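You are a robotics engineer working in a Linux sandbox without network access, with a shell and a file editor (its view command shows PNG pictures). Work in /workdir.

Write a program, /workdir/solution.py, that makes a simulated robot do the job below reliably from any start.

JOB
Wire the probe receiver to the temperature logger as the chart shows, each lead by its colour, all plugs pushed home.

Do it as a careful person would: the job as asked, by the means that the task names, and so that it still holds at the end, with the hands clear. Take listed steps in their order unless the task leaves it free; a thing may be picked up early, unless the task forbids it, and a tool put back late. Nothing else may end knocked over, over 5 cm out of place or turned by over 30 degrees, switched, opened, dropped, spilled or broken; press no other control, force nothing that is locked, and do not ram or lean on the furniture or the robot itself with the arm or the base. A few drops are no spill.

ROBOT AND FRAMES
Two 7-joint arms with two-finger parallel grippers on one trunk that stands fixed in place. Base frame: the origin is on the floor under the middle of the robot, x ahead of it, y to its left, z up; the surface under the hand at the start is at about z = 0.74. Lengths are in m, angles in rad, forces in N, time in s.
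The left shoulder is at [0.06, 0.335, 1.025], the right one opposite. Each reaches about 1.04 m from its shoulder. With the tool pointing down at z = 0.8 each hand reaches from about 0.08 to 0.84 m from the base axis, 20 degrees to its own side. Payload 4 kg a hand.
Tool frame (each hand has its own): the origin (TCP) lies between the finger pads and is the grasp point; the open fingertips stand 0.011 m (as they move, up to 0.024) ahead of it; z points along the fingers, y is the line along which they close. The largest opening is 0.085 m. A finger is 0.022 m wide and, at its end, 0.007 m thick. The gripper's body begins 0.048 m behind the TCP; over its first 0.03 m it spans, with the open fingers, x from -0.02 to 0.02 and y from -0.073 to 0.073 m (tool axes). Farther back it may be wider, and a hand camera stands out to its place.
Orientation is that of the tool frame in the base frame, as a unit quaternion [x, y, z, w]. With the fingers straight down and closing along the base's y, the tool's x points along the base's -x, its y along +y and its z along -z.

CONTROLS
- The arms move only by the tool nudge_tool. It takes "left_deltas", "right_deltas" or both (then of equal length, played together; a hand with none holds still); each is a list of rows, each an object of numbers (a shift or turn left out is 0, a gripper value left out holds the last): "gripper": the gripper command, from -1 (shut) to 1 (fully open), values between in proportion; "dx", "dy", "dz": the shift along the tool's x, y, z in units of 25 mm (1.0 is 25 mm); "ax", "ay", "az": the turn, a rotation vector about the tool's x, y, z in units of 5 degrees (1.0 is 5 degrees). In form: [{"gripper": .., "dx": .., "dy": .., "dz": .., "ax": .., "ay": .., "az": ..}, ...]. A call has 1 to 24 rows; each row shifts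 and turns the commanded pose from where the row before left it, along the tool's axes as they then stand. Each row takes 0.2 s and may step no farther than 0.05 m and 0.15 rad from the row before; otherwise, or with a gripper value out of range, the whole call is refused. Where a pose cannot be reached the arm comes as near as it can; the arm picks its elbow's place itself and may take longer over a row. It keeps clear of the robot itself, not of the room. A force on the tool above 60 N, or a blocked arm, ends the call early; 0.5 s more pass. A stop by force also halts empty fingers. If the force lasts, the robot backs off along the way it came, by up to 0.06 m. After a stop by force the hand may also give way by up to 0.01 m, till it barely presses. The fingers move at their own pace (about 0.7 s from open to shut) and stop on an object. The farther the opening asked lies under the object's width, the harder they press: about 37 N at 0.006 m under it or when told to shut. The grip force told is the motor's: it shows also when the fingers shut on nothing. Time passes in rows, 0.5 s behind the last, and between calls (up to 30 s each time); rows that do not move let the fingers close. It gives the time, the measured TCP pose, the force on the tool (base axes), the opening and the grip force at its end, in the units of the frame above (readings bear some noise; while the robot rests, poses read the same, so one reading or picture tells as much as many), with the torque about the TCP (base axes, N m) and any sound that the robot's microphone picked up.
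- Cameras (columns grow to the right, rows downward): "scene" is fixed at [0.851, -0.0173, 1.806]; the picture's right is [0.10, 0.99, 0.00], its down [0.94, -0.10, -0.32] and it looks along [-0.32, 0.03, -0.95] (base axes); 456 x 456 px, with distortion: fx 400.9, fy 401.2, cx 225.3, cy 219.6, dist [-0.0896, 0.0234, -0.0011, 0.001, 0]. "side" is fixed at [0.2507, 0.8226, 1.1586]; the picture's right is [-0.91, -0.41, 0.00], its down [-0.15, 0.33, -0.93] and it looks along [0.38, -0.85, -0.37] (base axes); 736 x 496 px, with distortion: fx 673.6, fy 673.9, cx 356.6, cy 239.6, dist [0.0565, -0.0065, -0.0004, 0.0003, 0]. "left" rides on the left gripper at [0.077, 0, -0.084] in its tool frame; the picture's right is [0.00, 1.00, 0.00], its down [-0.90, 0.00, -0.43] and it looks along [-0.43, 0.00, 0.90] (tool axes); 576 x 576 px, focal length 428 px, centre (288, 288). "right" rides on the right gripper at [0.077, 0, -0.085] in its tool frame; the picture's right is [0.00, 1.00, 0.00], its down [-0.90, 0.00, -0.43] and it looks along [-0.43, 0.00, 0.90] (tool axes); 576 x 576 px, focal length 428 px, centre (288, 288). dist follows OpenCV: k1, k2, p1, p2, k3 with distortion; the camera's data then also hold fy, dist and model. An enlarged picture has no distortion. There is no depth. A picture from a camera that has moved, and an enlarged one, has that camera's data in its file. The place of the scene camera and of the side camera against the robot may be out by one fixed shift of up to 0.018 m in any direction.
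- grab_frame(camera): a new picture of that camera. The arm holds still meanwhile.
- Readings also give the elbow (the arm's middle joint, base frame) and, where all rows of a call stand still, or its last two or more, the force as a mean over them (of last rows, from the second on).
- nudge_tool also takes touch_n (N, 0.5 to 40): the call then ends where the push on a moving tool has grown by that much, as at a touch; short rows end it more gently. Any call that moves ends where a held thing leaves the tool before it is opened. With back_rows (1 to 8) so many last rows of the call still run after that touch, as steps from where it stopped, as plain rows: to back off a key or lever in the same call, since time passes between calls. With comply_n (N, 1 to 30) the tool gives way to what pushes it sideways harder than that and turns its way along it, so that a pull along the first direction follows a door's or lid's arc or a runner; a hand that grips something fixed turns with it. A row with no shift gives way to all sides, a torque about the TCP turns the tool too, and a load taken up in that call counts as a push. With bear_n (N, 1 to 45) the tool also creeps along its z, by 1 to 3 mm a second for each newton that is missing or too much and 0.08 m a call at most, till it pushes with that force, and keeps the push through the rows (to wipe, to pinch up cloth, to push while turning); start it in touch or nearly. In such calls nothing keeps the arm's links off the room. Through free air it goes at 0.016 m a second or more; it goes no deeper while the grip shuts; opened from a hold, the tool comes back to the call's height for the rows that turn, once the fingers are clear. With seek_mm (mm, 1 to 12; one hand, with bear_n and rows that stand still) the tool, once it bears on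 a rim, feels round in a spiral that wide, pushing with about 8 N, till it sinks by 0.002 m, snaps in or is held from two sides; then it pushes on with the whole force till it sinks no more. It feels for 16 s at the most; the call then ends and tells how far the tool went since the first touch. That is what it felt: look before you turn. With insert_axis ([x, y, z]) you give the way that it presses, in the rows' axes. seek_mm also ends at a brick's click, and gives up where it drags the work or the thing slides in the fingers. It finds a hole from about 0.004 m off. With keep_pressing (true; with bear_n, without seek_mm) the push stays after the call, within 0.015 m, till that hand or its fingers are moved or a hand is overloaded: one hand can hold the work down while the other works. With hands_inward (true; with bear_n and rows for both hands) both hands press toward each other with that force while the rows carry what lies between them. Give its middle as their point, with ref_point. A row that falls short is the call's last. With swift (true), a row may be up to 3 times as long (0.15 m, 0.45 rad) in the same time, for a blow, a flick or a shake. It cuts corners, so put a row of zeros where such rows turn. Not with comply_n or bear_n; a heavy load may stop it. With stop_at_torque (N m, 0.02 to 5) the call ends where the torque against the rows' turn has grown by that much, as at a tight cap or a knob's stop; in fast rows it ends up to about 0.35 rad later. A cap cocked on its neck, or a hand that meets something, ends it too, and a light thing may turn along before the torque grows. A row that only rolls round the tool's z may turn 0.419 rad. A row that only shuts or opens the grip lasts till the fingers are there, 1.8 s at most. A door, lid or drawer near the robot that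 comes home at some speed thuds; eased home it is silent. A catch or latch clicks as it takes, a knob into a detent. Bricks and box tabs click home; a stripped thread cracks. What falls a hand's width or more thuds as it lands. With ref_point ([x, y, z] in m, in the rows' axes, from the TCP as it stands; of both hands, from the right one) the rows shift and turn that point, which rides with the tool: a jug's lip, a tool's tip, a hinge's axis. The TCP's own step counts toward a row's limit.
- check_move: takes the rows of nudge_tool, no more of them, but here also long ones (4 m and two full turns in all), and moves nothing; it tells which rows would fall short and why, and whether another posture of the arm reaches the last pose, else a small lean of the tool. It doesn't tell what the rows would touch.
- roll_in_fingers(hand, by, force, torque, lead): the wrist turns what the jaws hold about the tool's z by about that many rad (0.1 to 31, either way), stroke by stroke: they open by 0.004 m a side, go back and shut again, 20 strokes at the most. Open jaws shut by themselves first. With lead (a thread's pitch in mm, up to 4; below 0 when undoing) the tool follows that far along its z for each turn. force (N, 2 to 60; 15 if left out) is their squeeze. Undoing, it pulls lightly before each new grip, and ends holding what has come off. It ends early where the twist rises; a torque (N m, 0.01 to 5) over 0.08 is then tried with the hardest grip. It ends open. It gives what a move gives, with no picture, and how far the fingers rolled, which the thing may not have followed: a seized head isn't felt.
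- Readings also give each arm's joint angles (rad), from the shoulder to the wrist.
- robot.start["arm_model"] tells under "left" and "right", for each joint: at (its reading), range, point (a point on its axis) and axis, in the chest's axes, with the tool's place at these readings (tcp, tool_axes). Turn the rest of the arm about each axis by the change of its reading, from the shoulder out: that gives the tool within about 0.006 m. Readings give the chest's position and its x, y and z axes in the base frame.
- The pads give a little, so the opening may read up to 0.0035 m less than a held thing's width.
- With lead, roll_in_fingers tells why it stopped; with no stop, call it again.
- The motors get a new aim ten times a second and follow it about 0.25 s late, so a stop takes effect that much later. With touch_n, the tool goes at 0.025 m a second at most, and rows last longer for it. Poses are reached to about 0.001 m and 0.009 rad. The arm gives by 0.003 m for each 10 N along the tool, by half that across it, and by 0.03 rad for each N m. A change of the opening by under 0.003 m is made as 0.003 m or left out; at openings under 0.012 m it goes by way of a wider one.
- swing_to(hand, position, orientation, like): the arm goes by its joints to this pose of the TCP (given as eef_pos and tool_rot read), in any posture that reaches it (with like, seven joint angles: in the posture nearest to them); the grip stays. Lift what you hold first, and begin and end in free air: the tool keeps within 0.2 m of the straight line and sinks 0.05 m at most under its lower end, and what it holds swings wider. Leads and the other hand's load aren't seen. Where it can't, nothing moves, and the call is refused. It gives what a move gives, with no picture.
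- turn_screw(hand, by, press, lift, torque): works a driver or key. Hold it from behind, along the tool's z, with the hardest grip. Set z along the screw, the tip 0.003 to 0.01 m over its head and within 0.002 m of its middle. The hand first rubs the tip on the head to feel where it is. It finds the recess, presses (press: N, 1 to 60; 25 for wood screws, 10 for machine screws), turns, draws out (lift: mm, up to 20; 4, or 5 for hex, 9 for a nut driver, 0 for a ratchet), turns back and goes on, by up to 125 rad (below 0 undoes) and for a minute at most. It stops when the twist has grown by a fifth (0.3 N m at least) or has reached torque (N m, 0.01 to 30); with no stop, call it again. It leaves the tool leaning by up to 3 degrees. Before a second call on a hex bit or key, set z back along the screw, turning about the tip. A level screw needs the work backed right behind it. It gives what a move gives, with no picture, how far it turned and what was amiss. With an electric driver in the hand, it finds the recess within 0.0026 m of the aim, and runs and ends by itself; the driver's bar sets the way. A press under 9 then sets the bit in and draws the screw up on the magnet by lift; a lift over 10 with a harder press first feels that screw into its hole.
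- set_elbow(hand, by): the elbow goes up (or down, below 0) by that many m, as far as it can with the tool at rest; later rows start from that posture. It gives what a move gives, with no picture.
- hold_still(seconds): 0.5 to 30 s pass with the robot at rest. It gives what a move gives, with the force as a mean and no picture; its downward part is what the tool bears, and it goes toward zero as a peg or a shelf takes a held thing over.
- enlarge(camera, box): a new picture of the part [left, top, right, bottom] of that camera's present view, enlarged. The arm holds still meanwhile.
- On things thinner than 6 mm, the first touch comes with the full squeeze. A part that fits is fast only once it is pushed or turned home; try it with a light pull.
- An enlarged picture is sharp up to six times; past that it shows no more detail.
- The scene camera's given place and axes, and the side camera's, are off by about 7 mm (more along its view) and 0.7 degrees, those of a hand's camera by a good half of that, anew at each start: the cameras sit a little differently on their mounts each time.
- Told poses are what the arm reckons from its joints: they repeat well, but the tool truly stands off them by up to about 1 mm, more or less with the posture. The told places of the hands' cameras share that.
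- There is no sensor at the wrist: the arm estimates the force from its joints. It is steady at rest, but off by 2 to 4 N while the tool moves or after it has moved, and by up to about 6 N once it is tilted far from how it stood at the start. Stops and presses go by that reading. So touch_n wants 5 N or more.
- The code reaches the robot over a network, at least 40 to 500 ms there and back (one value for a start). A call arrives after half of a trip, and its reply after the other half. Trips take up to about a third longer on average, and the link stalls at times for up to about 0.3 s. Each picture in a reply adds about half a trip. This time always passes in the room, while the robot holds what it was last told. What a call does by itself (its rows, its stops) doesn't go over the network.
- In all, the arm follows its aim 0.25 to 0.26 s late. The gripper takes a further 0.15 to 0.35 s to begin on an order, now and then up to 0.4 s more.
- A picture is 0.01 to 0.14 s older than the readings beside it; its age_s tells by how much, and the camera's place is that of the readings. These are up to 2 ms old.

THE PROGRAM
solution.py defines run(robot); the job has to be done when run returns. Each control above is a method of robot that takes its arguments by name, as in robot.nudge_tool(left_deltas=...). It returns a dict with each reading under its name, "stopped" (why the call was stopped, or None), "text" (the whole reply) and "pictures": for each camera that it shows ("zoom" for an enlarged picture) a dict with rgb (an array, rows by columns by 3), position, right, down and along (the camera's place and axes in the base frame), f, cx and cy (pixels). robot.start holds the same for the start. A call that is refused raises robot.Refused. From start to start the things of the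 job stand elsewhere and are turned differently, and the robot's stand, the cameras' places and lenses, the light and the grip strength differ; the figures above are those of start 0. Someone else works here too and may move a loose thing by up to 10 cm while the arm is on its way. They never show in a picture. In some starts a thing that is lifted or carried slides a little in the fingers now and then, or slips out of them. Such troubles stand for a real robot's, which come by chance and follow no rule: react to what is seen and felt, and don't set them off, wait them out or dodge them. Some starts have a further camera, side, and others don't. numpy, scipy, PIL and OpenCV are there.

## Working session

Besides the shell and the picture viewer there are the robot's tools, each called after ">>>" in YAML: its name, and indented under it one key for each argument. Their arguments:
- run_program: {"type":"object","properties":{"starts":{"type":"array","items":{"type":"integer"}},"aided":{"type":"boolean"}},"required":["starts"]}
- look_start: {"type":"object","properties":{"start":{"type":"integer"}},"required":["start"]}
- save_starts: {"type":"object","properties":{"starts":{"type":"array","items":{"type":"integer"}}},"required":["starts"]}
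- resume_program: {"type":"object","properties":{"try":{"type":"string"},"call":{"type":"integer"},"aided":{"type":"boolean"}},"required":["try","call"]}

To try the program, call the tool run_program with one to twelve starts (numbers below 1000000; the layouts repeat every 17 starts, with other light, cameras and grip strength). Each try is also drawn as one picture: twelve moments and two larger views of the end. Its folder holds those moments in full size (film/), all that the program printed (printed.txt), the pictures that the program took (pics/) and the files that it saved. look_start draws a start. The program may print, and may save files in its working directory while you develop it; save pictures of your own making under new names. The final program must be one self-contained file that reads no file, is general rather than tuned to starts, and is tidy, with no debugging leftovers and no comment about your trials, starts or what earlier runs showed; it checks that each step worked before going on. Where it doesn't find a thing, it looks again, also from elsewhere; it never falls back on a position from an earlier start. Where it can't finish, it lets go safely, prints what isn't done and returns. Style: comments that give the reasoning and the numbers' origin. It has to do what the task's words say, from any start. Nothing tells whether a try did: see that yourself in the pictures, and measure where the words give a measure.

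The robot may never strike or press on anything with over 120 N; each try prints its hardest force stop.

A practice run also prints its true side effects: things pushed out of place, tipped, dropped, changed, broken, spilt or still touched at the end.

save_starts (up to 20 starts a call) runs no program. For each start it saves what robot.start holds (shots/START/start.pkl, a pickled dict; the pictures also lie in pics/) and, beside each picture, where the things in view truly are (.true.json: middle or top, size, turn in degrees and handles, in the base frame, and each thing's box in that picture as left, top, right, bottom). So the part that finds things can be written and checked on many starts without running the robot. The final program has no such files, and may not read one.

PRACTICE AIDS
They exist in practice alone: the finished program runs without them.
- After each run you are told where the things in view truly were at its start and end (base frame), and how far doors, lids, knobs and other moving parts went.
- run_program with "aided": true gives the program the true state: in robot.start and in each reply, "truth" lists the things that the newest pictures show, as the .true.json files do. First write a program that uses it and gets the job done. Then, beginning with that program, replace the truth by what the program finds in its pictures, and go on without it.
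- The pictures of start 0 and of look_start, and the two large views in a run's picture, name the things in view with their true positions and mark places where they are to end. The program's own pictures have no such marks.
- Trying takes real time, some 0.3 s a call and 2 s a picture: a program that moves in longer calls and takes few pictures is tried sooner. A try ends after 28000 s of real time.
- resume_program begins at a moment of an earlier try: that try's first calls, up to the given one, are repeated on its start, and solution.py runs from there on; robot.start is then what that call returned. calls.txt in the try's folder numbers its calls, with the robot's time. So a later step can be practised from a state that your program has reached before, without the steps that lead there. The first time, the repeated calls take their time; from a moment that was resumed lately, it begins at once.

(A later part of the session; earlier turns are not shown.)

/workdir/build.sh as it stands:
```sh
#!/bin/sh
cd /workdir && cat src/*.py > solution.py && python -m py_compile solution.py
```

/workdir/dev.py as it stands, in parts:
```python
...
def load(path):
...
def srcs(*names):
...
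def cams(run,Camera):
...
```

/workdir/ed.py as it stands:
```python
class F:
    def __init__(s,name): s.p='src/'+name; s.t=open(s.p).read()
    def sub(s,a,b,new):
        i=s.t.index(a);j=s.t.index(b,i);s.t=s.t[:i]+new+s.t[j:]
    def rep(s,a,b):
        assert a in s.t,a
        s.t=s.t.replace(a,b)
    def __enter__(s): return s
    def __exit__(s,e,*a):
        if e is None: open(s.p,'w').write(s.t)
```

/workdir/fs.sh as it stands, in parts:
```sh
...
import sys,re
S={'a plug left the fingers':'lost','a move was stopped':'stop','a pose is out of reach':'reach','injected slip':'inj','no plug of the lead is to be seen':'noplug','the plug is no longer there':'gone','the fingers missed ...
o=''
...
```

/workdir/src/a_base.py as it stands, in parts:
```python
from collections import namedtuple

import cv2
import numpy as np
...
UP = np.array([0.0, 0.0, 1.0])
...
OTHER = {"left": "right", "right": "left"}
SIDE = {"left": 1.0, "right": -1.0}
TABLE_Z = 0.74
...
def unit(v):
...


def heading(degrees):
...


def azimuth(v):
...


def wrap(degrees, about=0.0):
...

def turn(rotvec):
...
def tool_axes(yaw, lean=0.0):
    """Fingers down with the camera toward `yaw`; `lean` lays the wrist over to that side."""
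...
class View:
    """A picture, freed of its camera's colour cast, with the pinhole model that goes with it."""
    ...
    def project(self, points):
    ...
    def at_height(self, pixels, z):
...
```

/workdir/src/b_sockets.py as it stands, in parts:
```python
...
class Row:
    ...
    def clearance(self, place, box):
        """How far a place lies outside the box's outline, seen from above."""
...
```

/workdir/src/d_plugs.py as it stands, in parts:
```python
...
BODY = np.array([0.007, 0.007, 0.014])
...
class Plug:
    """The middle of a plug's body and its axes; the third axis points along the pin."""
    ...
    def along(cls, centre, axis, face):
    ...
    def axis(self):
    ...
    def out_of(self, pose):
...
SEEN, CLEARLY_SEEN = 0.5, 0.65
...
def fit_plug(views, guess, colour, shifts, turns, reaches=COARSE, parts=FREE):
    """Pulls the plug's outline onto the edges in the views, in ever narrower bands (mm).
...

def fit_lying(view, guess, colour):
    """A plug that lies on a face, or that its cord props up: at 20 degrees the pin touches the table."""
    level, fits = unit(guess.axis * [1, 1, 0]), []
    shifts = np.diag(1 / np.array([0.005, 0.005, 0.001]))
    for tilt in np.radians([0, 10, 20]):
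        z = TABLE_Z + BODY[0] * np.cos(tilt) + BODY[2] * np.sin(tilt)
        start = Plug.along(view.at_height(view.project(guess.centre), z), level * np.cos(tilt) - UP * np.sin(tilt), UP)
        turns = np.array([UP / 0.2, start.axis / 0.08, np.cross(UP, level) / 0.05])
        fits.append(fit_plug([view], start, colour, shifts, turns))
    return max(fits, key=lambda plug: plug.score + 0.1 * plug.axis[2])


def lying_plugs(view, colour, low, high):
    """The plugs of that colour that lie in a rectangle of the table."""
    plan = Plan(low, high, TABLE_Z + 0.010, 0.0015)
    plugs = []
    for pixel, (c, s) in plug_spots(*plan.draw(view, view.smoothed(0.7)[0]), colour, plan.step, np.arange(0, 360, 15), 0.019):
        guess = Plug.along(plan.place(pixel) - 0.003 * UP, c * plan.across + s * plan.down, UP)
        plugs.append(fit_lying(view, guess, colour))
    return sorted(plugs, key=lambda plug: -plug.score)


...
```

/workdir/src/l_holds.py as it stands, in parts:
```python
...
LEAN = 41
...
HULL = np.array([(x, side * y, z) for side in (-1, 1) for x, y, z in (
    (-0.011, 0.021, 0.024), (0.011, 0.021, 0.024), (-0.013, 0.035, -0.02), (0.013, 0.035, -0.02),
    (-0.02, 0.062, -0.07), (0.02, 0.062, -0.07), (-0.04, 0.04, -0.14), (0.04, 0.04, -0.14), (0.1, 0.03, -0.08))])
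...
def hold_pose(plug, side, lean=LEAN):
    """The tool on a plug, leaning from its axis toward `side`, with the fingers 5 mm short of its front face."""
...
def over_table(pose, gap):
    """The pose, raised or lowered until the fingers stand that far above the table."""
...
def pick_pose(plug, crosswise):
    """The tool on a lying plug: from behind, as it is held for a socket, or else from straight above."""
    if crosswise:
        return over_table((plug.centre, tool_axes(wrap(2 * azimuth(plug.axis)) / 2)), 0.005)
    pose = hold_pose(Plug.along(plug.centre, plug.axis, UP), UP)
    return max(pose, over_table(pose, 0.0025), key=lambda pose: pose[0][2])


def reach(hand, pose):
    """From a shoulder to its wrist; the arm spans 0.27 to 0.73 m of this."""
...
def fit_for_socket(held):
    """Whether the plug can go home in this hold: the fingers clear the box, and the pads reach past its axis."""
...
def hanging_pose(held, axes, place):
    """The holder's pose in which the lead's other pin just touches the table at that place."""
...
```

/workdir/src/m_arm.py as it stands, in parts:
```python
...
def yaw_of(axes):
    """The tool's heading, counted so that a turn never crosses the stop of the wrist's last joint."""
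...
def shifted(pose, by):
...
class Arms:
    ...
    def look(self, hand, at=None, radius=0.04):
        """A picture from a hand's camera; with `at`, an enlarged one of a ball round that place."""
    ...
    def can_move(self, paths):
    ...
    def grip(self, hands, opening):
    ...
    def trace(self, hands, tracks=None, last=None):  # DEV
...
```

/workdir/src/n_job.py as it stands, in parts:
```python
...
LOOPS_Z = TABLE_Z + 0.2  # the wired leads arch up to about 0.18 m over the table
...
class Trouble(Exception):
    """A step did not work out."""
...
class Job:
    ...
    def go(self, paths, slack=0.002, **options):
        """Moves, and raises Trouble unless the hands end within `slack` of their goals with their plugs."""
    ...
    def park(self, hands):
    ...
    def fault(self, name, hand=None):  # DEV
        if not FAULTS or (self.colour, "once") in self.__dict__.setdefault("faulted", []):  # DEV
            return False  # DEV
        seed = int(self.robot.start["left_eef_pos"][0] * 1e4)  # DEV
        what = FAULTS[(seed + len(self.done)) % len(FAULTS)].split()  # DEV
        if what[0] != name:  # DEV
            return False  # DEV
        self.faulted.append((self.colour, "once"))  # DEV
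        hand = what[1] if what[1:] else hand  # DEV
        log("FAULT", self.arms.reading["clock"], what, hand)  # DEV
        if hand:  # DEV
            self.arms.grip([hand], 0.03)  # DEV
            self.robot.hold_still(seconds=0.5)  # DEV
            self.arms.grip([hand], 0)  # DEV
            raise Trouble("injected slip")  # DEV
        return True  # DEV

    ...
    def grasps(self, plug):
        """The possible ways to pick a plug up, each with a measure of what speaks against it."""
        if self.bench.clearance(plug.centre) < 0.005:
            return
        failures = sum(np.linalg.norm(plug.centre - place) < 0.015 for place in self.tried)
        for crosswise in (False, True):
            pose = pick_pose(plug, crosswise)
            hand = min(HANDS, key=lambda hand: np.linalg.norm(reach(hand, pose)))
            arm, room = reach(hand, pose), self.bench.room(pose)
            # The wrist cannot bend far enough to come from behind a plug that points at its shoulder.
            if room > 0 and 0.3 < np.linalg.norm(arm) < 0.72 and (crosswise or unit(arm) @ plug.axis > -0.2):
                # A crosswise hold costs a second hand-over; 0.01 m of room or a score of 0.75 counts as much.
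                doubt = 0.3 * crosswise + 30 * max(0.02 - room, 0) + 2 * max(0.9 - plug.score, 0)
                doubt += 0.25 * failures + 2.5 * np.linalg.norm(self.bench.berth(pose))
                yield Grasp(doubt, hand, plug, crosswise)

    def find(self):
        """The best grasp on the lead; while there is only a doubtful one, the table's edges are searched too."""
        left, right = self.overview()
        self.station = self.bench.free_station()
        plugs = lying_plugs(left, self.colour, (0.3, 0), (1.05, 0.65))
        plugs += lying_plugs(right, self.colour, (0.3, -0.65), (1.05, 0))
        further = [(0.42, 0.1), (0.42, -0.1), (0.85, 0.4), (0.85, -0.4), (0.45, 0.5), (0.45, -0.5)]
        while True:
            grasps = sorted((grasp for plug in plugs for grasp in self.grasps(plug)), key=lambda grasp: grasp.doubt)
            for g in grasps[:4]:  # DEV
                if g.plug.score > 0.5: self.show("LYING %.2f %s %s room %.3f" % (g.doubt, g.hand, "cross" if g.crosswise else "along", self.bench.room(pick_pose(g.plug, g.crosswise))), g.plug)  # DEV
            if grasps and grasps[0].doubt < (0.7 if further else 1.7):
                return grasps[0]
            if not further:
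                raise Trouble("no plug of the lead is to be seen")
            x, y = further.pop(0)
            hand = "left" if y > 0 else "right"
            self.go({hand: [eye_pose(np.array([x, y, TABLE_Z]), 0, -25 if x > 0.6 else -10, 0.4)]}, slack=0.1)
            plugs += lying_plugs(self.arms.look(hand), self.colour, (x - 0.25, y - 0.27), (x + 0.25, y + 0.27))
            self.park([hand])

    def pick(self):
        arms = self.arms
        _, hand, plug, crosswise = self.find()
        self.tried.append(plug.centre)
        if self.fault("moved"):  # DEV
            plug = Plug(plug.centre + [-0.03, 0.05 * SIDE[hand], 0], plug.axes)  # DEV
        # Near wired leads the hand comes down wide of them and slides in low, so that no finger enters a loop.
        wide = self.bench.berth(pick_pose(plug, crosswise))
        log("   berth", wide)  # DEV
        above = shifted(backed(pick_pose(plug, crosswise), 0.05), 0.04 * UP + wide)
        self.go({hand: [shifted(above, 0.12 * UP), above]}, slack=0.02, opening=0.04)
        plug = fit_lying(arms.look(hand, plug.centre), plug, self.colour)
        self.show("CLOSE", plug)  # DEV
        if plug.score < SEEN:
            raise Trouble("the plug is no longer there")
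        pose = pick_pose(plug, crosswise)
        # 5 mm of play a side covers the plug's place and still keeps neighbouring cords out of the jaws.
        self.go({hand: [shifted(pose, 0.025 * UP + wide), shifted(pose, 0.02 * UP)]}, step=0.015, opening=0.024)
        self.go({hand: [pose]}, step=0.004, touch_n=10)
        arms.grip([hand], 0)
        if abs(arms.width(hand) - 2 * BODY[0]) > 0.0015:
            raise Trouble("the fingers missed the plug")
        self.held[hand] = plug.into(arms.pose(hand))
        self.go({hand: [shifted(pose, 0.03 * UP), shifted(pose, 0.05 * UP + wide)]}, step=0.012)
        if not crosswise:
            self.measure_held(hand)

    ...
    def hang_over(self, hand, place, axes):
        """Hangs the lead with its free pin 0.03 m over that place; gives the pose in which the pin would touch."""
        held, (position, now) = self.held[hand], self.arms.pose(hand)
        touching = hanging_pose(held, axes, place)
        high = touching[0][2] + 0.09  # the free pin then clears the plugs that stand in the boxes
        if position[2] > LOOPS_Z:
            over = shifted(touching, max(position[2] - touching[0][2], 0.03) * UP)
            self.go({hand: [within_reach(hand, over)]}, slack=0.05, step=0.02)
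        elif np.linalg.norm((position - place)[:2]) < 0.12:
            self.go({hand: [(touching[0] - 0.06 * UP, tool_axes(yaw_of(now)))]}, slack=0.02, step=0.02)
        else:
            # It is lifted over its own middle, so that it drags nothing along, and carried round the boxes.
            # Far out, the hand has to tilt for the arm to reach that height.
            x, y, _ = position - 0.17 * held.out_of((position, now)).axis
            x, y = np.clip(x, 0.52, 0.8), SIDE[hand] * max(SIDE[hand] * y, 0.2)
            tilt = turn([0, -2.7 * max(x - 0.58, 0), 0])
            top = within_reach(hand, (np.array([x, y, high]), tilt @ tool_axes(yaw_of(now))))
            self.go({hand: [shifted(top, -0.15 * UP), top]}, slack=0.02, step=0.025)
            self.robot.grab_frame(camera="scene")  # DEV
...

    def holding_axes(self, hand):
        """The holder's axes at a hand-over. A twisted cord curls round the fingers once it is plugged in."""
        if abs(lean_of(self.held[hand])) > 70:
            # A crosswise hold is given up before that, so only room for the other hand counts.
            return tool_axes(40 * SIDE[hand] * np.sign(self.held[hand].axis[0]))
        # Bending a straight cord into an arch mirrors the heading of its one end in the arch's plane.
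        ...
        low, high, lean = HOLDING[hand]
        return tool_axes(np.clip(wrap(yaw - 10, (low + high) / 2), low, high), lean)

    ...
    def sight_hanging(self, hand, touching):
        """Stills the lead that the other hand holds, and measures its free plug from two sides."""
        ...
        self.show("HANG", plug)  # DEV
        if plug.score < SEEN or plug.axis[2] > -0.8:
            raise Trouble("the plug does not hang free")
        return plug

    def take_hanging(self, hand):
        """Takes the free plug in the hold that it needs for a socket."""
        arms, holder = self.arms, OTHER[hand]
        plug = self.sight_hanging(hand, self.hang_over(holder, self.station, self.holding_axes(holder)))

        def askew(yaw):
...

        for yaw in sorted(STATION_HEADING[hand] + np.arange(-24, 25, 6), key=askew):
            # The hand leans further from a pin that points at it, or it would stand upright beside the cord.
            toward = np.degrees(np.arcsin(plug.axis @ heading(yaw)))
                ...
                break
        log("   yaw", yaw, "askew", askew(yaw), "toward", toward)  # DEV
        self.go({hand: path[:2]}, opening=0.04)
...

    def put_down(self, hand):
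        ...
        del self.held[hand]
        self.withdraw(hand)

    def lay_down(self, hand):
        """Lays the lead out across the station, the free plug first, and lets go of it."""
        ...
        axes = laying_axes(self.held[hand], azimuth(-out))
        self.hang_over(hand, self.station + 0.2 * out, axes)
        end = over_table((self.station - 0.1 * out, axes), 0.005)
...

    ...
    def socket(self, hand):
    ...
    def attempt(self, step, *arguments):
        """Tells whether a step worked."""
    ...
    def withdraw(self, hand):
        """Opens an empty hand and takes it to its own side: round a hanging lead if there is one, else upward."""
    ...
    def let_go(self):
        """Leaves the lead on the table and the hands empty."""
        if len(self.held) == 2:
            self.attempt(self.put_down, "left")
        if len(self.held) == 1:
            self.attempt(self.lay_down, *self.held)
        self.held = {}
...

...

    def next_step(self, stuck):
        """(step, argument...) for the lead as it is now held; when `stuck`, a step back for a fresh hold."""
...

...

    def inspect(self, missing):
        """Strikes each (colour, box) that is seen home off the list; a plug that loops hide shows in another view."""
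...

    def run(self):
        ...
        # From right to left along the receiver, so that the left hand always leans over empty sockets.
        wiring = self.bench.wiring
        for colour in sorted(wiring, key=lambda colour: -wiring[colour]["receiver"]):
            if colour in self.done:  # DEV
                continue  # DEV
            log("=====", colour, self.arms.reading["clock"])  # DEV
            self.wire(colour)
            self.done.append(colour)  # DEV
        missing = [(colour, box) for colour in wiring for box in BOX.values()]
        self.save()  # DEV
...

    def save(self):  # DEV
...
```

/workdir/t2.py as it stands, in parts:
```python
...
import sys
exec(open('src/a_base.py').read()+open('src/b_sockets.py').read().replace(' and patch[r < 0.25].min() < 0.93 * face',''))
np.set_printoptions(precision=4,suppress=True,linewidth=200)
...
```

```bash
cd /workdir && cp -r src src_old026 && python - <<'P'
from ed import F
with F('n_job.py') as f:
    f.rep('''        if self.bench.clearance(plug.centre) < 0.005:
            return''','''        if plug.score < SEEN or self.bench.clearance(plug.centre) < 0.005:
            return''')
    f.rep('''            if grasps and grasps[0].doubt < (0.7 if further else 1.7):
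''','''            if grasps and (grasps[0].doubt < 0.7 or not further):
''')
    f.rep('''(0.85, 0.4), (0.85, -0.4), (0.45, 0.5), (0.45, -0.5)]''','''(0.85, 0.38), (0.85, -0.38), (0.45, 0.38), (0.45, -0.38)]''')
    f.sub('''        held, (position, now) = self.held[hand], self.arms.pose(hand)
        touching = hanging''','''        else:
            # It is lifted''','''        held, (position, now) = self.held[hand], self.arms.pose(hand)
        touching, upright = hanging_pose(held, axes, place), tool_axes(yaw_of(now))
        high = touching[0][2] + 0.09  # the free pin then clears the plugs that stand in the boxes
        # The hand is set upright before it turns: leaning outward, its wrist would be out of reach.
        if position[2] > LOOPS_Z:
            self.go({hand: [(np.r_[touching[0][:2], min(position[2], high)], upright)]}, slack=0.05, step=0.02)
        elif np.linalg.norm((position - place)[:2]) < 0.12:
            self.go({hand: [(touching[0] - 0.06 * UP, upright)]}, slack=0.02, step=0.02)
''')
    f.rep("(np.array([x, y, high]), tilt @ tool_axes(yaw_of(now)))","(np.array([x, y, high]), tilt @ upright)")
    f.rep('''    def holding_axes(self, hand):
        """The holder's axes at a hand-over. A twisted cord curls round the fingers once it is plugged in."""''',
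'''    def holding_axes(self, hand, turned):
        """The holder's axes at a hand-over. A twisted cord curls round the fingers once it is plugged in."""''')
    f.rep("tool_axes(40 * SIDE[hand] * np.sign(self.held[hand].axis[0]))","tool_axes(40 * SIDE[hand] * np.sign(self.held[hand].axis[0]) + turned)")
    f.rep("np.clip(wrap(yaw - 10, (low + high) / 2), low, high), lean)","np.clip(np.clip(wrap(yaw - 10, (low + high) / 2), low, high) + turned, low, high), lean)")
    f.rep('''        if plug.score < SEEN or plug.axis[2] > -0.8:
''','''        # A kinked cord may tilt it; past 55 degrees it more likely lies on something.
        if plug.score < SEEN or -plug.axis[2] < np.cos(np.radians(55)):
''')
    f.rep('''    def take_hanging(self, hand):
        """Takes the free plug in the hold that it needs for a socket."""
        arms, holder = self.arms, OTHER[hand]
        plug = self.sight_hanging(hand, self.hang_over(holder, self.station, self.holding_axes(holder)))
''','''    def take_hanging(self, hand, turned):
        """Takes the free plug in the hold that it needs for a socket; `turned` lets it hang another way round."""
        arms, holder = self.arms, OTHER[hand]
        plug = self.sight_hanging(hand, self.hang_over(holder, self.station, self.holding_axes(holder, turned)))
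''')
    f.sub('''            # The hand leans further from a pin''','''        log("   yaw"''','''            # The hand keeps nearer its usual lean than a tilted plug would have it: upright it would meet the cord.
            toward = np.degrees(np.arcsin(plug.axis @ heading(yaw)))
            pose = hold_pose(plug, heading(yaw), LEAN + np.clip(toward - 8, 0, 10) + np.clip(toward + 20, -8, 0))
            path = [shifted(pose, 0.05 * heading(yaw) + 0.02 * UP), shifted(pose, 0.03 * heading(yaw)), pose]
            if (pose[0] + HULL @ pose[1].T)[:, 2].min() > TABLE_Z + 0.005 and arms.can_move({hand: path}):
                break
        else:
            raise Trouble("the hanging plug is out of reach")
''')
    f.sub('''        self.hang_over(hand, self.station + 0.2 * out, axes)''','''        self.arms.grip([hand], 0.03)''','''        self.hang_over(hand, self.station + 0.15 * out, axes)
        end = over_table((self.station - 0.15 * out, axes), 0.005)
        path = [shifted(end, 0.14 * out + 0.2 * UP), shifted(end, 0.04 * out + 0.04 * UP), end]
        self.go({hand: path}, slack=0.02, step=(0.02, 0.02, 0.01))
        # Held by this plug the lead could not be handed over, so the next pick is to prefer the other.
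        self.tried.append(self.held.pop(hand).out_of(end).centre)
''')
    f.rep('''                self.withdraw(hand)
        if at_boxes''','''                self.withdraw(hand)
                self.park([hand])
        if at_boxes''')
    f.rep('''            self.attempt(self.put_down, "left")
''','''            self.attempt(self.put_down, "left")
            self.attempt(self.regroup)
''')
    f.sub('''    def next_step(self, stuck):''','''    def inspect(''','''    def next_step(self, failures):
        """(step, argument...) for the lead as it is now held; after three failures, a step back for a fresh hold."""
        stuck = failures >= 3
        if not self.held:
            return (self.pick,)
        if len(self.held) == 1:
            (holder,) = self.held
            return (self.lay_down, holder) if stuck else (self.take_hanging, OTHER[holder], (0, 45, -45)[failures])
        poor = [hand for hand in self.held if stuck or not fit_for_socket(self.held[hand])]
        return (self.put_down, poor[0]) if poor else (self.set_in,)

    def wire(self, colour):
        """Three steps do it when all goes well; 20 leave room for several fresh beginnings."""
        self.colour, self.tried = colour, []
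        failures = 0
        for _ in range(20):
            self.save()  # DEV
            step = self.next_step(failures)
            log("STEP", self.arms.reading["clock"], step[0].__name__, step[1:])  # DEV
            at_boxes, hands = step == (self.set_in,), len(self.held)
            if self.attempt(*step):
                failures = 0
                if at_boxes:
                    if not self.attempt(self.seat_plugs):
                        self.held = {}
                        self.attempt(self.regroup)
                    return
                continue
            if not self.attempt(self.regroup, at_boxes):
                self.attempt(self.regroup, at_boxes)
            # After a slip, the step that follows is a new one and has not failed yet.
            failures = failures + 1 if len(self.held) == hands else 0
            if failures > 4:
                break
        self.let_go()

''')
    f.rep('''        wiring = self.bench.wiring
        for colour in sorted(wiring, key=lambda colour: -wiring[colour]["receiver"]):
            if colour in self.done:  # DEV
                continue  # DEV
            log("=====", colour, self.arms.reading["clock"])  # DEV
            self.wire(colour)
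            self.done.append(colour)  # DEV
''','''        # A lead that would not go gets a second turn, when no other lies in its way any more.
        wiring = self.bench.wiring
        for colour in 2 * sorted(wiring, key=lambda colour: -wiring[colour]["receiver"]):
            if colour not in self.bench.wired:
                log("=====", colour, self.arms.reading["clock"])  # DEV
                self.wire(colour)
                self.done.append(colour)  # DEV
''')
with F('l_holds.py') as f:
    f.rep('''        return over_table((plug.centre, tool_axes(wrap(2 * azimuth(plug.axis)) / 2)), 0.005)
''','''        # Upright the hand reaches to x = 0.76; beyond, it leans over a pin that points at the robot.
        lean = np.clip(200 * (plug.centre[0] - 0.72), 0, 35) * min(plug.axis[0], 0)
        return over_table((plug.centre, tool_axes(wrap(2 * azimuth(plug.axis)) / 2, lean)), 0.005)
''')
P
sed -i "s/'a pin did not find its hole':'hole'/'a pin did not find its hole':'hole','the hanging plug is out of reach':'far'/" fs.sh
cat t16.py | head -30; cat > t20.py <<'P'
from dev import *
exec(srcs('a','b','d','e','l'))
def log(*a): pass
C=cams('026_start2',Camera)
v=View(load('runs/026_start2/pics/862_zoom.png'),C['right'])
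g=Plug.along([0.4026,0.1293,0.747],[0.3436,0.938,-0.0452],UP)
level=unit(g.axis*[1,1,0]); shifts=np.diag(1/np.array([0.005,0.005,0.001]))
for t in (0,10,20,25):
  o=[]
  for roll in (0,15,30,45,60,75):
    tilt=np.radians(t)
    z=TABLE_Z+BODY[0]*np.cos(tilt)+BODY[2]*np.sin(tilt)
    s=Plug.along(v.at_height(v.project(g.centre),z),level*np.cos(tilt)-UP*np.sin(tilt),UP)
    s=Plug(s.centre,s.axes@turn(np.radians(roll)*UP))
    p=fit_plug([v],s,'white',shifts,np.array([UP/0.2,s.axis/0.08,np.cross(UP,level)/0.05]))
    s2=Plug(np.r_[g.centre[:2],z],s.axes)
    p2=fit_plug([v],s2,'white',shifts,np.array([UP/0.2,s.axis/0.08,np.cross(UP,level)/0.05]))
    o.append('%.2f/%.2f'%(p.score,p2.score))
  print(t,o,p.centre)
P
python t20.py
```

```text
from t15 import *
import os
def pics(run):
    return [f for f in sorted(glob.glob(f'runs/{run}/pics/*.png'),key=lambda f:int(os.path.basename(f).split('_')[0])) if not os.path.basename(f).startswith('000') and 'scene' not in f]
def cases(run):
    P=pics(run); n=0;t=0;col=None;hand=None;out=[]
    L=open(f'runs/{run}/trace.txt').read().split('\n')
    for i,l in enumerate(L):
        p=l.split()
        if not p: continue
        if p[0]=='pic': n=int(p[1])
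        if p[0]=='=====': col=p[1]
        if p[0]=='STEP': t=float(p[1]); hand='left' if 'left' in l else 'right'
        if p[0]=='GUESS' or 'hanging plug is not to' in l:
            h=[x for x in L[i:i+8] if x.startswith('HANG')]
            ref=np.array(re.search(r'\[([^\]]*)\]',h[0]).group(1).split(),float) if h else None
            out.append((P[n-1],t+0.05,col,hand,ref,float(re.search(r'score (\S+)',l).group(1)) if p[0]=='GUESS' else 0))
    return out
if __name__=='__main__':
  for run in sys.argv[1:]:
    C=cams(run); o=[]
    for f,t,col,hand,ref,old in cases(run):
        view=View(load(f),C[hand]); expected=state(run,t)['station']+0.055*UP
        t0=time.time(); g=hanging_guesses(view,col,expected)
        o.append('%s %.2f>%.2f(%s)'%(col[0],old,g[0].score if g else 0,'%.0f'%(1000*np.linalg.norm(g[0].centre-ref)) if g and ref is not None else '-'))
    print(run,' '.join(o),'%.1fs'%(time.time()-t0))
0 ['0.39/0.39', '0.35/0.35', '0.31/0.31', '0.33/0.33', '0.40/0.40', '0.40/0.40'] [0.4062 0.1312 0.7469]
10 ['0.33/0.37', '0.26/0.27', '0.26/0.26', '0.28/0.25', '0.29/0.40', '0.42/0.42'] [0.4063 0.1309 0.749 ]
20 ['0.30/0.84', '0.23/0.25', '0.24/0.32', '0.23/0.29', '0.29/0.56', '0.27/0.78'] [0.4065 0.1293 0.7513]
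25 ['0.27/0.96', '0.25/0.96', '0.29/0.50', '0.28/0.49', '0.39/0.88', '0.37/0.89'] [0.4063 0.1268 0.7525]
```

```bash
cd /workdir && python - <<'P'
from ed import F
with F('d_plugs.py') as f:
    f.sub('def fit_lying(','def lying_plugs(','''def fit_lying(view, guess, colour, spread=(0,)):
    """A plug that lies on a face, or that its cord props up: at 22 degrees the pin touches the table.

    The fit starts from the guess shifted by each of `spread`, along and across the plug.
    """
    level, fits = unit(guess.axis * [1, 1, 0]), []
    across, shifts = np.cross(UP, level), np.diag(1 / np.array([0.005, 0.005, 0.001]))
    for tilt, ahead, aside in product(np.radians([0, 11, 22]), spread, spread):
        z = TABLE_Z + BODY[0] * np.cos(tilt) + BODY[2] * np.sin(tilt)
        centre = view.at_height(view.project(guess.centre + ahead * level + aside * across), z)
        start = Plug.along(centre, level * np.cos(tilt) - UP * np.sin(tilt), UP)
        fits.append(fit_plug([view], start, colour, shifts, np.array([UP / 0.2, start.axis / 0.08, across / 0.05])))
    # Most plugs lie flat, so a propped one has to fit better by a margin.
    return max(fits, key=lambda plug: plug.score + 0.1 * plug.axis[2])


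''')
with F('a_base.py') as f:
    f.rep('from collections import namedtuple\n','from collections import namedtuple\nfrom itertools import product\n')
with F('n_job.py') as f:
    f.rep("plug = fit_lying(arms.look(hand, plug.centre), plug, self.colour)","plug = fit_lying(arms.look(hand, plug.centre), plug, self.colour, spread=(-0.004, 0, 0.004))")
P
cat > t20.py <<'P'
from dev import *
import re,sys,os,time
exec(srcs('a','b','d','e','l'))
def log(*a): pass
for run in sys.argv[1:]:
    C=cams(run,Camera)
    P=[f for f in sorted(glob.glob(f'runs/{run}/pics/*.png'),key=lambda f:int(os.path.basename(f).split('_')[0])) if not os.path.basename(f).startswith('000') and 'scene' not in f]
    o=[];first=None
    for l in open(f'runs/{run}/trace.txt'):
        p=l.split()
        if not p: continue
        if p[0]=='pic': n=int(p[1]); 
        if p[0]=='pic' and prev!='berth_seen': first=None
        if p[0]=='LYING' and first is None: first=l
        prev='berth_seen' if p[0]=='berth' or (p[0] in('t','NOTE') and prev=='berth_seen') else p[0] if 'prev' in dir() else ''
        if p[0]=='CLOSE' and first:
            c,a=[np.array(x.split(),float) for x in re.findall(r'\[([^\]]*)\]',first)[:2]]
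            oc,oa=[np.array(x.split(),float) for x in re.findall(r'\[([^\]]*)\]',l)[:2]]
            old=float(re.search(r'score (\S+)',l).group(1))
            v=View(load(P[n-1]),C[first.split()[2]]); t0=time.time()
            q=fit_lying(v,Plug.along(c,a,UP),p[1],(-0.004,0,0.004))
            o.append('%.2f>%.2f(%.1f,%.0f)'%(old,q.score,1000*np.linalg.norm(q.centre-oc),np.degrees(np.linalg.norm(q.axis-oa))))
    print(run,' '.join(o),'%.1fs'%(time.time()-t0))
P
sed -i "s/^    o=\[\];first=None/    o=[];first=None;prev=''/" t20.py; python t20.py $(ls runs | grep -E '^025|026_start(2|7|12)$')
```

```text
025_start0 0.94>0.00(294.5,115) 0.95>0.00(297.0,115) 0.97>0.00(302.6,115) 0.82>0.00(301.6,115) 0.92>0.00(301.7,114) 0.94>0.00(297.8,115) 0.94>0.00(293.4,115) 0.2s
025_start10 0.94>0.00(300.4,115) 0.91>0.91(0.1,0) 0.93>0.00(297.2,115) 0.94>0.94(0.1,0) 0.87>0.00(298.4,115) 0.91>0.92(0.0,0) 0.94>0.00(292.0,115) 0.2s
025_start103 0.93>0.93(0.1,0) 0.94>0.94(0.1,0) 0.98>0.98(0.2,0) 0.93>0.93(0.1,0) 0.93>0.93(0.0,0) 0.94>0.00(296.2,115) 0.91>0.00(295.3,114) 0.2s
025_start105 0.95>0.95(0.2,0) 0.95>0.00(297.6,115) 0.97>0.97(0.1,0) 0.90>0.00(292.2,115) 0.91>0.91(0.1,0) 0.92>0.92(0.0,0) 0.94>0.94(0.1,0) 0.3s
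025_start11 0.92>0.00(296.6,115) 0.94>0.94(0.1,0) 0.98>0.98(0.0,0) 0.88>0.00(294.1,115) 0.92>0.00(293.5,115) 0.94>0.00(300.2,115) 0.95>0.00(298.4,115) 0.3s
025_start13 0.91>0.91(0.1,0) 0.93>0.00(308.5,115) 0.95>0.95(0.2,0) 0.98>0.98(0.1,0) 0.95>0.00(257.6,106) 0.92>0.00(296.7,115) 0.92>0.00(306.9,115) 0.93>0.93(0.3,0) 0.94>0.94(0.0,0) 0.3s
025_start14 0.90>0.00(292.4,115) 0.93>0.00(298.8,115) 0.95>0.95(0.0,0) 0.88>0.00(291.8,115) 0.90>0.00(292.5,115) 0.92>0.00(291.5,115) 0.93>0.93(0.0,0) 0.3s
025_start16 0.92>0.92(0.0,0) 0.95>0.96(0.2,0) 0.98>0.98(0.1,0) 0.93>0.93(0.1,0) 0.93>0.00(301.4,115) 0.94>0.00(280.3,111) 0.91>0.91(0.0,0) 0.3s
025_start4 0.92>0.94(0.5,0) 0.96>0.00(299.6,115) 0.98>0.98(0.8,1) 0.91>0.00(296.7,115) 0.94>0.00(299.3,115) 0.95>0.95(0.7,1) 0.95>0.00(304.5,114) 0.3s
025_start6 0.94>0.00(292.9,115) 0.93>0.00(294.5,115) 0.96>0.96(0.2,0) 0.93>0.00(300.6,115) 0.89>0.89(0.2,0) 0.91>0.00(292.4,115) 0.95>0.95(0.4,0) 0.3s
025_start8 0.90>0.00(300.9,115) 0.96>0.00(293.7,115) 0.98>0.98(0.1,0) 0.94>0.00(293.3,115) 0.94>0.94(0.3,0) 0.95>0.00(289.7,114) 0.93>0.00(300.6,115) 0.3s
025_start9 0.93>0.94(0.2,0) 0.95>0.95(0.0,0) 0.97>0.97(0.2,0) 0.94>0.95(0.2,1) 0.91>0.00(300.5,115) 0.93>0.93(0.1,0) 0.93>0.94(0.3,0) 0.3s
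026_start12 0.93>0.93(0.0,0) 0.95>0.95(0.0,0) 0.89>0.89(0.0,0) 0.93>0.93(0.3,0) 0.92>0.92(1.5,1) 0.66>0.80(0.3,1) 0.53>0.86(3.7,13) 0.98>0.98(0.0,0) 0.92>0.91(0.2,0) 0.00>0.00(7.5,3) 0.31>0.32(0.0,0) 0.00>0.00(5.4,0) 0.24>0.33(0.6,3) 0.28>0.00(539.1,73) 0.00>0.00(7.2,1) 0.32>0.00(695.2,74) 0.31>0.36(0.2,0) 0.00>0.01(3.7,3) 0.26>0.00(701.4,73) 0.27>0.33(2.3,11) 0.3s
026_start2 0.94>0.94(0.1,0) 0.04>0.04(0.0,0) 0.96>0.96(0.0,0) 0.67>0.69(0.2,1) 0.90>0.90(0.1,0) 0.98>0.98(0.1,0) 0.67>0.97(6.8,24) 0.39>0.96(2.8,28) 0.40>0.96(2.9,28) 0.3s
026_start7 0.00>0.00(59.2,1) 0.90>0.90(0.1,0) 0.95>0.95(0.1,0) 0.93>0.93(0.1,0) 0.65>0.65(0.1,1) 0.89>0.89(0.0,0) 0.98>0.98(0.1,0) 0.96>0.96(0.1,0) 0.88>0.88(0.1,0) 0.3s
```

```bash
cd /workdir && ./build.sh && python -m pyflakes solution.py 2>/dev/null | head; grep -n "^FAULTS" solution.py
```

```text
24:FAULTS = ["lift", "lane1 left", "moved", "front right", "station", "lane2 right", "rows", "holder", "lane2 left", "lane1 right", "front left", "lane0 right"]  # DEV
```

>>> run_program:
  starts: [1,2,3,5,7,12,15,106]
  aided: true

```text
start 1: the program ran to its end; ended at 1315 s after 723 calls; force stops 0; side effects: none; picture: runs/027_start1/film.png
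truly, at the start (base frame, m): red lead middle [0.549, -0.399, 0.742]; red plug middle [0.69, -0.345, 0.747], turned -69.0 degrees; red plug middle [0.407, -0.454, 0.747], turned -69.0 degrees; orange lead middle [0.552, 0.213, 0.743]; orange plug middle [0.703, 0.211, 0.747], turned -92.0 degrees; orange plug middle [0.401, 0.214, 0.747], turned -91.0 degrees; purple lead middle [0.733, 0.251, 0.749]; purple plug middle [0.884, 0.247, 0.747], turned -92.0 degrees; purple plug middle [0.581, 0.257, 0.747], turned -92.0 degrees; blue lead middle [0.538, -0.236, 0.743]; blue plug middle [0.686, -0.271, 0.747], turned -105.0 degrees; blue plug middle [0.39, -0.202, 0.747], turned -103.0 degrees; white lead middle [0.75, 0.363, 0.742]; white plug middle [0.897, 0.328, 0.747], turned -103.0 degrees; white plug middle [0.602, 0.397, 0.747], turned -103.0 degrees; yellow lead middle [0.662, 0.254, 0.743]
truly, at the end (base frame, m): red lead middle [0.604, 0.073, 0.859]; red plug middle [0.662, 0.059, 0.793], turned 179.0 degrees; red plug middle [0.557, 0.044, 0.793], turned 92.0 degrees; orange lead middle [0.581, 0.055, 0.86]; orange plug middle [0.661, 0.021, 0.793], turned -3.0 degrees; orange plug middle [0.556, 0.082, 0.793], turned 92.0 degrees; purple lead middle [0.59, -0.072, 0.865]; purple plug middle [0.661, -0.017, 0.793], turned -2.0 degrees; purple plug middle [0.56, -0.07, 0.793], turned -178.0 degrees; blue lead middle [0.616, -0.053, 0.816]; blue plug middle [0.66, -0.055, 0.793], turned -93.0 degrees; blue plug middle [0.558, 0.006, 0.793], turned -92.0 degrees; white lead middle [0.574, -0.073, 0.866]; white plug middle [0.661, -0.093, 0.801], turned -15.0 degrees; white plug middle [0.559, -0.032, 0.793], turned 179.0 degrees; yellow lead middle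 [0.574, -0.109, 0.823]
Not done: the white plug is not seen home in the receiver.

start 2: the program ran to its end; ended at 1407 s after 741 calls; force stops 0; side effects: none; picture: runs/027_start2/film.png
truly, at the start (base frame, m): red lead middle [0.774, -0.258, 0.742]; red plug middle [0.918, -0.304, 0.747], turned -108.0 degrees; red plug middle [0.629, -0.212, 0.747], turned -108.0 degrees; orange lead middle [0.557, 0.225, 0.744]; orange plug middle [0.709, 0.233, 0.747], turned -90.0 degrees; orange plug middle [0.406, 0.228, 0.747], turned -89.0 degrees; purple lead middle [0.664, 0.291, 0.742]; purple plug middle [0.815, 0.298, 0.747], turned -87.0 degrees; purple plug middle [0.512, 0.284, 0.747], turned -87.0 degrees; blue lead middle [0.597, -0.254, 0.742]; blue plug middle [0.748, -0.262, 0.747], turned -93.0 degrees; blue plug middle [0.446, -0.245, 0.747], turned -93.0 degrees; white lead middle [0.576, 0.383, 0.742]; white plug middle [0.725, 0.358, 0.747], turned -99.0 degrees; white plug middle [0.426, 0.408, 0.747], turned -99.0 degrees; yellow lead middle [0.661, 0.215, 0.742]
truly, at the end (base frame, m): red lead middle [0.649, 0.037, 0.847]; red plug middle [0.667, 0.08, 0.793], turned 0.0 degrees; red plug middle [0.56, 0.033, 0.793], turned -89.0 degrees; orange lead middle [0.629, 0.018, 0.845]; orange plug middle [0.559, 0.071, 0.793], turned 91.0 degrees; orange plug middle [0.667, 0.042, 0.793], turned 89.0 degrees; purple lead middle [0.603, -0.068, 0.861]; purple plug middle [0.668, 0.004, 0.793], turned 0.0 degrees; purple plug middle [0.563, -0.081, 0.793], turned -179.0 degrees; blue lead middle [0.641, -0.049, 0.837]; blue plug middle [0.668, -0.034, 0.793], turned -2.0 degrees; blue plug middle [0.561, -0.005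, 0.793], turned -89.0 degrees; white lead middle [0.619, -0.067, 0.833]; white plug middle [0.668, -0.072, 0.793], turned 88.0 degrees; white plug middle [0.562, -0.043, 0.793], turned 178.0 degrees; yellow lead middle [0.636, -0.13, 0.864]
All leads are wired as the chart shows.

start 3: the program ran to its end; ended at 1314 s after 717 calls; force stops 0; side effects: none; picture: runs/027_start3/film.png
truly, at the start (base frame, m): red lead middle [0.721, -0.292, 0.743]; red plug middle [0.872, -0.288, 0.747], turned -90.0 degrees; red plug middle [0.57, -0.296, 0.747], turned -89.0 degrees; orange lead middle [0.633, 0.155, 0.743]; orange plug middle [0.78, 0.173, 0.747], turned -78.0 degrees; orange plug middle [0.484, 0.112, 0.747], turned -78.0 degrees; purple lead middle [0.778, 0.349, 0.742]; purple plug middle [0.926, 0.392, 0.747], turned -77.0 degrees; purple plug middle [0.631, 0.323, 0.747], turned -77.0 degrees; blue lead middle [0.596, -0.2, 0.742]; blue plug middle [0.746, -0.223, 0.747], turned -99.0 degrees; blue plug middle [0.446, -0.176, 0.747], turned -99.0 degrees; white lead middle [0.654, 0.377, 0.742]; white plug middle [0.805, 0.389, 0.747], turned -86.0 degrees; white plug middle [0.503, 0.365, 0.747], turned -86.0 degrees; yellow lead middle [0.591, 0.3, 0.742]
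truly, at the end (base frame, m): red lead middle [0.697, 0.068, 0.836]; red plug middle [0.711, 0.102, 0.793], turned -1.0 degrees; red plug middle [0.617, 0.051, 0.793], turned -90.0 degrees; orange lead middle [0.671, 0.108, 0.859]; orange plug middle [0.617, 0.089, 0.793], turned -90.0 degrees; orange plug middle [0.71, 0.064, 0.793], turned -2.0 degrees; purple lead middle [0.655, -0.047, 0.867]; purple plug middle [0.709, 0.027, 0.793], turned 2.0 degrees; purple plug middle [0.618, -0.063, 0.793], turned -91.0 degrees; blue lead middle [0.654, -0.027, 0.826]; blue plug middle [0.617, 0.013, 0.793], turned 86.0 degrees; blue plug middle [0.709, -0.012, 0.793], turned -6.0 degrees; white lead middle [0.637, -0.044, 0.863]; white plug middle [0.709, -0.049, 0.793], turned -3.0 degrees; white plug middle [0.617, -0.025, 0.793], turned 90.0 degrees; yellow lead middle [0.644, -0.081, 0.816]
All leads are wired as the chart shows.

start 5: the program ran to its end; ended at 1185 s after 694 calls; force stops 0; side effects: none; picture: runs/027_start5/film.png
truly, at the start (base frame, m): red lead middle [0.557, -0.414, 0.742]; red plug middle [0.701, -0.458, 0.747], turned -107.0 degrees; red plug middle [0.412, -0.368, 0.747], turned -107.0 degrees; orange lead middle [0.589, 0.178, 0.743]; orange plug middle [0.737, 0.21, 0.748], turned -78.0 degrees; orange plug middle [0.441, 0.146, 0.747], turned -78.0 degrees; purple lead middle [0.566, 0.327, 0.742]; purple plug middle [0.715, 0.29, 0.747], turned -103.0 degrees; purple plug middle [0.415, 0.359, 0.747], turned -98.0 degrees; blue lead middle [0.575, -0.227, 0.742]; blue plug middle [0.717, -0.279, 0.747], turned -110.0 degrees; blue plug middle [0.433, -0.174, 0.747], turned -110.0 degrees; white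 lead middle [0.561, 0.326, 0.744]; white plug middle [0.699, 0.36, 0.747], turned -82.0 degrees; white plug middle [0.421, 0.279, 0.747], turned -74.0 degrees; yellow lead middle [0.715, 0.239, 0.743]
truly, at the end (base frame, m): red lead middle [0.664, 0.053, 0.85]; red plug middle [0.578, 0.051, 0.793], turned 90.0 degrees; red plug middle [0.687, 0.082, 0.793], turned -179.0 degrees; orange lead middle [0.613, 0.019, 0.837]; orange plug middle [0.688, 0.044, 0.793], turned 0.0 degrees; orange plug middle [0.578, 0.089, 0.793], turned -180.0 degrees; purple lead middle [0.605, -0.039, 0.849]; purple plug middle [0.578, -0.063, 0.793], turned 1.0 degrees; purple plug middle [0.688, 0.006, 0.793], turned 91.0 degrees; blue lead middle [0.647, -0.041, 0.841]; blue plug middle [0.577, 0.013, 0.793], turned 86.0 degrees; blue plug middle [0.689, -0.032, 0.793], turned 89.0 degrees; white lead middle [0.624, -0.011, 0.831]; white plug middle [0.689, -0.07, 0.793], turned -4.0 degrees; white plug middle [0.578, -0.025, 0.793], turned 85.0 degrees; yellow lead middle [0.659, -0.147, 0.834]
All leads are wired as the chart shows.

start 7: the program ran to its end; ended at 2068 s after 1112 calls; force stops 0; side effects: none; picture: runs/027_start7/film.png
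truly, at the start (base frame, m): red lead middle [0.55, -0.287, 0.743]; red plug middle [0.702, -0.279, 0.747], turned -89.0 degrees; red plug middle [0.398, -0.298, 0.747], turned -86.0 degrees; orange lead middle [0.645, 0.198, 0.743]; orange plug middle [0.797, 0.189, 0.747], turned -93.0 degrees; orange plug middle [0.494, 0.206, 0.747], turned -93.0 degrees; purple lead middle [0.565, 0.333, 0.743]; purple plug middle [0.715, 0.323, 0.747], turned -94.0 degrees; purple plug middle [0.414, 0.342, 0.747], turned -93.0 degrees; blue lead middle [0.668, -0.304, 0.743]; blue plug middle [0.82, -0.297, 0.747], turned -88.0 degrees; blue plug middle [0.516, -0.31, 0.747], turned -89.0 degrees; white lead middle [0.621, 0.355, 0.743]; white plug middle [0.763, 0.407, 0.747], turned -70.0 degrees; white plug middle [0.479, 0.301, 0.747], turned -69.0 degrees; yellow lead middle [0.755, 0.203, 0.743]
truly, at the end (base frame, m): red lead middle [0.643, 0.032, 0.853]; red plug middle [0.561, 0.033, 0.793], turned 95.0 degrees; red plug middle [0.651, 0.063, 0.793], turned -180.0 degrees; orange lead middle [0.624, 0.053, 0.837]; orange plug middle [0.557, 0.07, 0.793], turned -174.0 degrees; orange plug middle [0.651, 0.025, 0.793], turned -1.0 degrees; purple lead middle [0.654, -0.062, 0.853]; purple plug middle [0.651, -0.013, 0.793], turned 179.0 degrees; purple plug middle [0.573, -0.081, 0.793], turned 93.0 degrees; blue lead middle [0.626, -0.075, 0.812]; blue plug middle [0.651, -0.052, 0.793], turned -4.0 degrees; blue plug middle [0.565, -0.006, 0.793], turned -175.0 degrees; white lead middle [0.626, -0.085, 0.815]; white plug middle [0.569, -0.043, 0.799], turned -93.0 degrees; white plug middle [0.65, -0.09, 0.793], turned -9.0 degrees; yellow lead middle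 [0.63, -0.119, 0.859]
Not done: the white plug is not seen home in the logger.
Not done: the yellow plug is not seen home in the receiver.

start 12: the program ran to its end; ended at 1301 s after 723 calls; force stops 0; side effects: none; picture: runs/027_start12/film.png
truly, at the start (base frame, m): red lead middle [0.54, -0.317, 0.742]; red plug middle [0.689, -0.289, 0.747], turned -79.0 degrees; red plug middle [0.391, -0.346, 0.747], turned -79.0 degrees; orange lead middle [0.55, 0.147, 0.742]; orange plug middle [0.7, 0.126, 0.747], turned -98.0 degrees; orange plug middle [0.4, 0.167, 0.747], turned -98.0 degrees; purple lead middle [0.548, 0.274, 0.742]; purple plug middle [0.696, 0.244, 0.747], turned -101.0 degrees; purple plug middle [0.399, 0.303, 0.747], turned -101.0 degrees; blue lead middle [0.599, -0.364, 0.742]; blue plug middle [0.747, -0.334, 0.747], turned -78.0 degrees; blue plug middle [0.451, -0.395, 0.747], turned -78.0 degrees; white lead middle [0.626, 0.345, 0.742]; white plug middle [0.777, 0.339, 0.747], turned -92.0 degrees; white plug middle [0.474, 0.35, 0.747], turned -92.0 degrees; yellow lead middle [0.705, 0.178, 0.742]
truly, at the end (base frame, m): red lead middle [0.65, -0.011, 0.853]; red plug middle [0.665, 0.025, 0.793], turned 2.0 degrees; red plug middle [0.573, -0.009, 0.793], turned -90.0 degrees; orange lead middle [0.613, -0.023, 0.839]; orange plug middle [0.667, -0.013, 0.793], turned 2.0 degrees; orange plug middle [0.573, 0.029, 0.793], turned 179.0 degrees; purple lead middle [0.637, -0.117, 0.857]; purple plug middle [0.571, -0.123, 0.793], turned 87.0 degrees; purple plug middle [0.668, -0.051, 0.793], turned -178.0 degrees; blue lead middle [0.614, -0.047, 0.811]; blue plug middle [0.572, -0.047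, 0.793], turned 87.0 degrees; blue plug middle [0.67, -0.089, 0.793], turned 90.0 degrees; white lead middle [0.623, -0.118, 0.831]; white plug middle [0.672, -0.127, 0.793], turned 88.0 degrees; white plug middle [0.572, -0.085, 0.793], turned 176.0 degrees; yellow lead middle [0.607, -0.198, 0.836]
All leads are wired as the chart shows.

start 15: the program ran to its end; ended at 1223 s after 729 calls; force stops 0; side effects: none; picture: runs/027_start15/film.png
truly, at the start (base frame, m): red lead middle [0.771, -0.289, 0.742]; red plug middle [0.923, -0.284, 0.747], turned -88.0 degrees; red plug middle [0.62, -0.294, 0.747], turned -88.0 degrees; orange lead middle [0.635, 0.141, 0.742]; orange plug middle [0.786, 0.148, 0.747], turned -87.0 degrees; orange plug middle [0.483, 0.134, 0.747], turned -87.0 degrees; purple lead middle [0.814, 0.23, 0.742]; purple plug middle [0.964, 0.21, 0.747], turned -97.0 degrees; purple plug middle [0.663, 0.249, 0.747], turned -98.0 degrees; blue lead middle [0.609, -0.224, 0.742]; blue plug middle [0.76, -0.235, 0.747], turned -95.0 degrees; blue plug middle [0.458, -0.212, 0.747], turned -95.0 degrees; white lead middle [0.584, 0.391, 0.742]; white plug middle [0.725, 0.448, 0.747], turned -68.0 degrees; white plug middle [0.444, 0.334, 0.747], turned -68.0 degrees; yellow lead middle [0.663, 0.216, 0.742]
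truly, at the end (base frame, m): red lead middle [0.689, 0.018, 0.841]; red plug middle [0.712, 0.06, 0.793], turned 0.0 degrees; red plug middle [0.594, 0.022, 0.793], turned -101.0 degrees; orange lead middle [0.631, 0.044, 0.865]; orange plug middle [0.712, 0.023, 0.793], turned -2.0 degrees; orange plug middle [0.601, 0.059, 0.793], turned 79.0 degrees; purple lead middle [0.645, -0.039, 0.843]; purple plug middle [0.571, -0.09, 0.793], turned 168.0 degrees; purple plug middle [0.712, -0.015, 0.793], turned 88.0 degrees; blue lead middle [0.669, -0.075, 0.835]; blue plug middle [0.712, -0.053, 0.793], turned -3.0 degrees; blue plug middle [0.586, -0.015, 0.793], turned 169.0 degrees; white lead middle [0.645, -0.077, 0.83]; white plug middle [0.711, -0.091, 0.793], turned 86.0 degrees; white plug middle [0.578, -0.053, 0.793], turned 165.0 degrees; yellow lead middle [0.632, -0.189, 0.848]
All leads are wired as the chart shows.

start 106: the program ran to its end; ended at 1792 s after 1026 calls; force stops 1, the hardest at 60 N; side effects: none; picture: runs/027_start106/film.png
truly, at the start (base frame, m): red lead middle [0.636, -0.282, 0.744]; red plug middle [0.782, -0.233, 0.747], turned -77.0 degrees; red plug middle [0.493, -0.338, 0.747], turned -70.0 degrees; orange lead middle [0.711, 0.291, 0.742]; orange plug middle [0.862, 0.307, 0.747], turned -84.0 degrees; orange plug middle [0.56, 0.274, 0.747], turned -84.0 degrees; purple lead middle [0.778, 0.378, 0.742]; purple plug middle [0.928, 0.354, 0.747], turned -99.0 degrees; purple plug middle [0.629, 0.402, 0.747], turned -99.0 degrees; blue lead middle [0.629, -0.172, 0.742]; blue plug middle [0.78, -0.169, 0.747], turned -89.0 degrees; blue plug middle [0.477, -0.175, 0.747], turned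 -89.0 degrees; white lead middle [0.697, 0.48, 0.742]; white plug middle [0.84, 0.53, 0.747], turned -71.0 degrees; white plug middle [0.554, 0.43, 0.747], turned -71.0 degrees; yellow lead middle [0.576, 0.339, 0.742]
truly, at the end (base frame, m): red lead middle [0.712, 0.067, 0.823]; red plug middle [0.647, 0.14, 0.793], turned 77.0 degrees; red plug middle [0.749, 0.093, 0.793], turned 176.0 degrees; orange lead middle [0.684, 0.083, 0.808]; orange plug middle [0.747, 0.055, 0.793], turned -5.0 degrees; orange plug middle [0.651, 0.178, 0.793], turned 172.0 degrees; purple lead middle [0.694, -0.015, 0.825]; purple plug middle [0.745, 0.017, 0.794], turned 1.0 degrees; purple plug middle [0.634, 0.027, 0.793], turned 173.0 degrees; blue lead middle [0.685, 0.022, 0.83]; blue plug middle [0.743, -0.02, 0.796], turned -179.0 degrees; blue plug middle [0.643, 0.103, 0.793], turned -96.0 degrees; white lead middle [0.706, -0.016, 0.807]; white plug middle [0.639, 0.065, 0.793], turned -12.0 degrees; white plug middle [0.741, -0.058, 0.796], turned -5.0 degrees; yellow lead middle [0.693, -0.1, 0.835]
Not done: the white plug is not seen home in the receiver.
```

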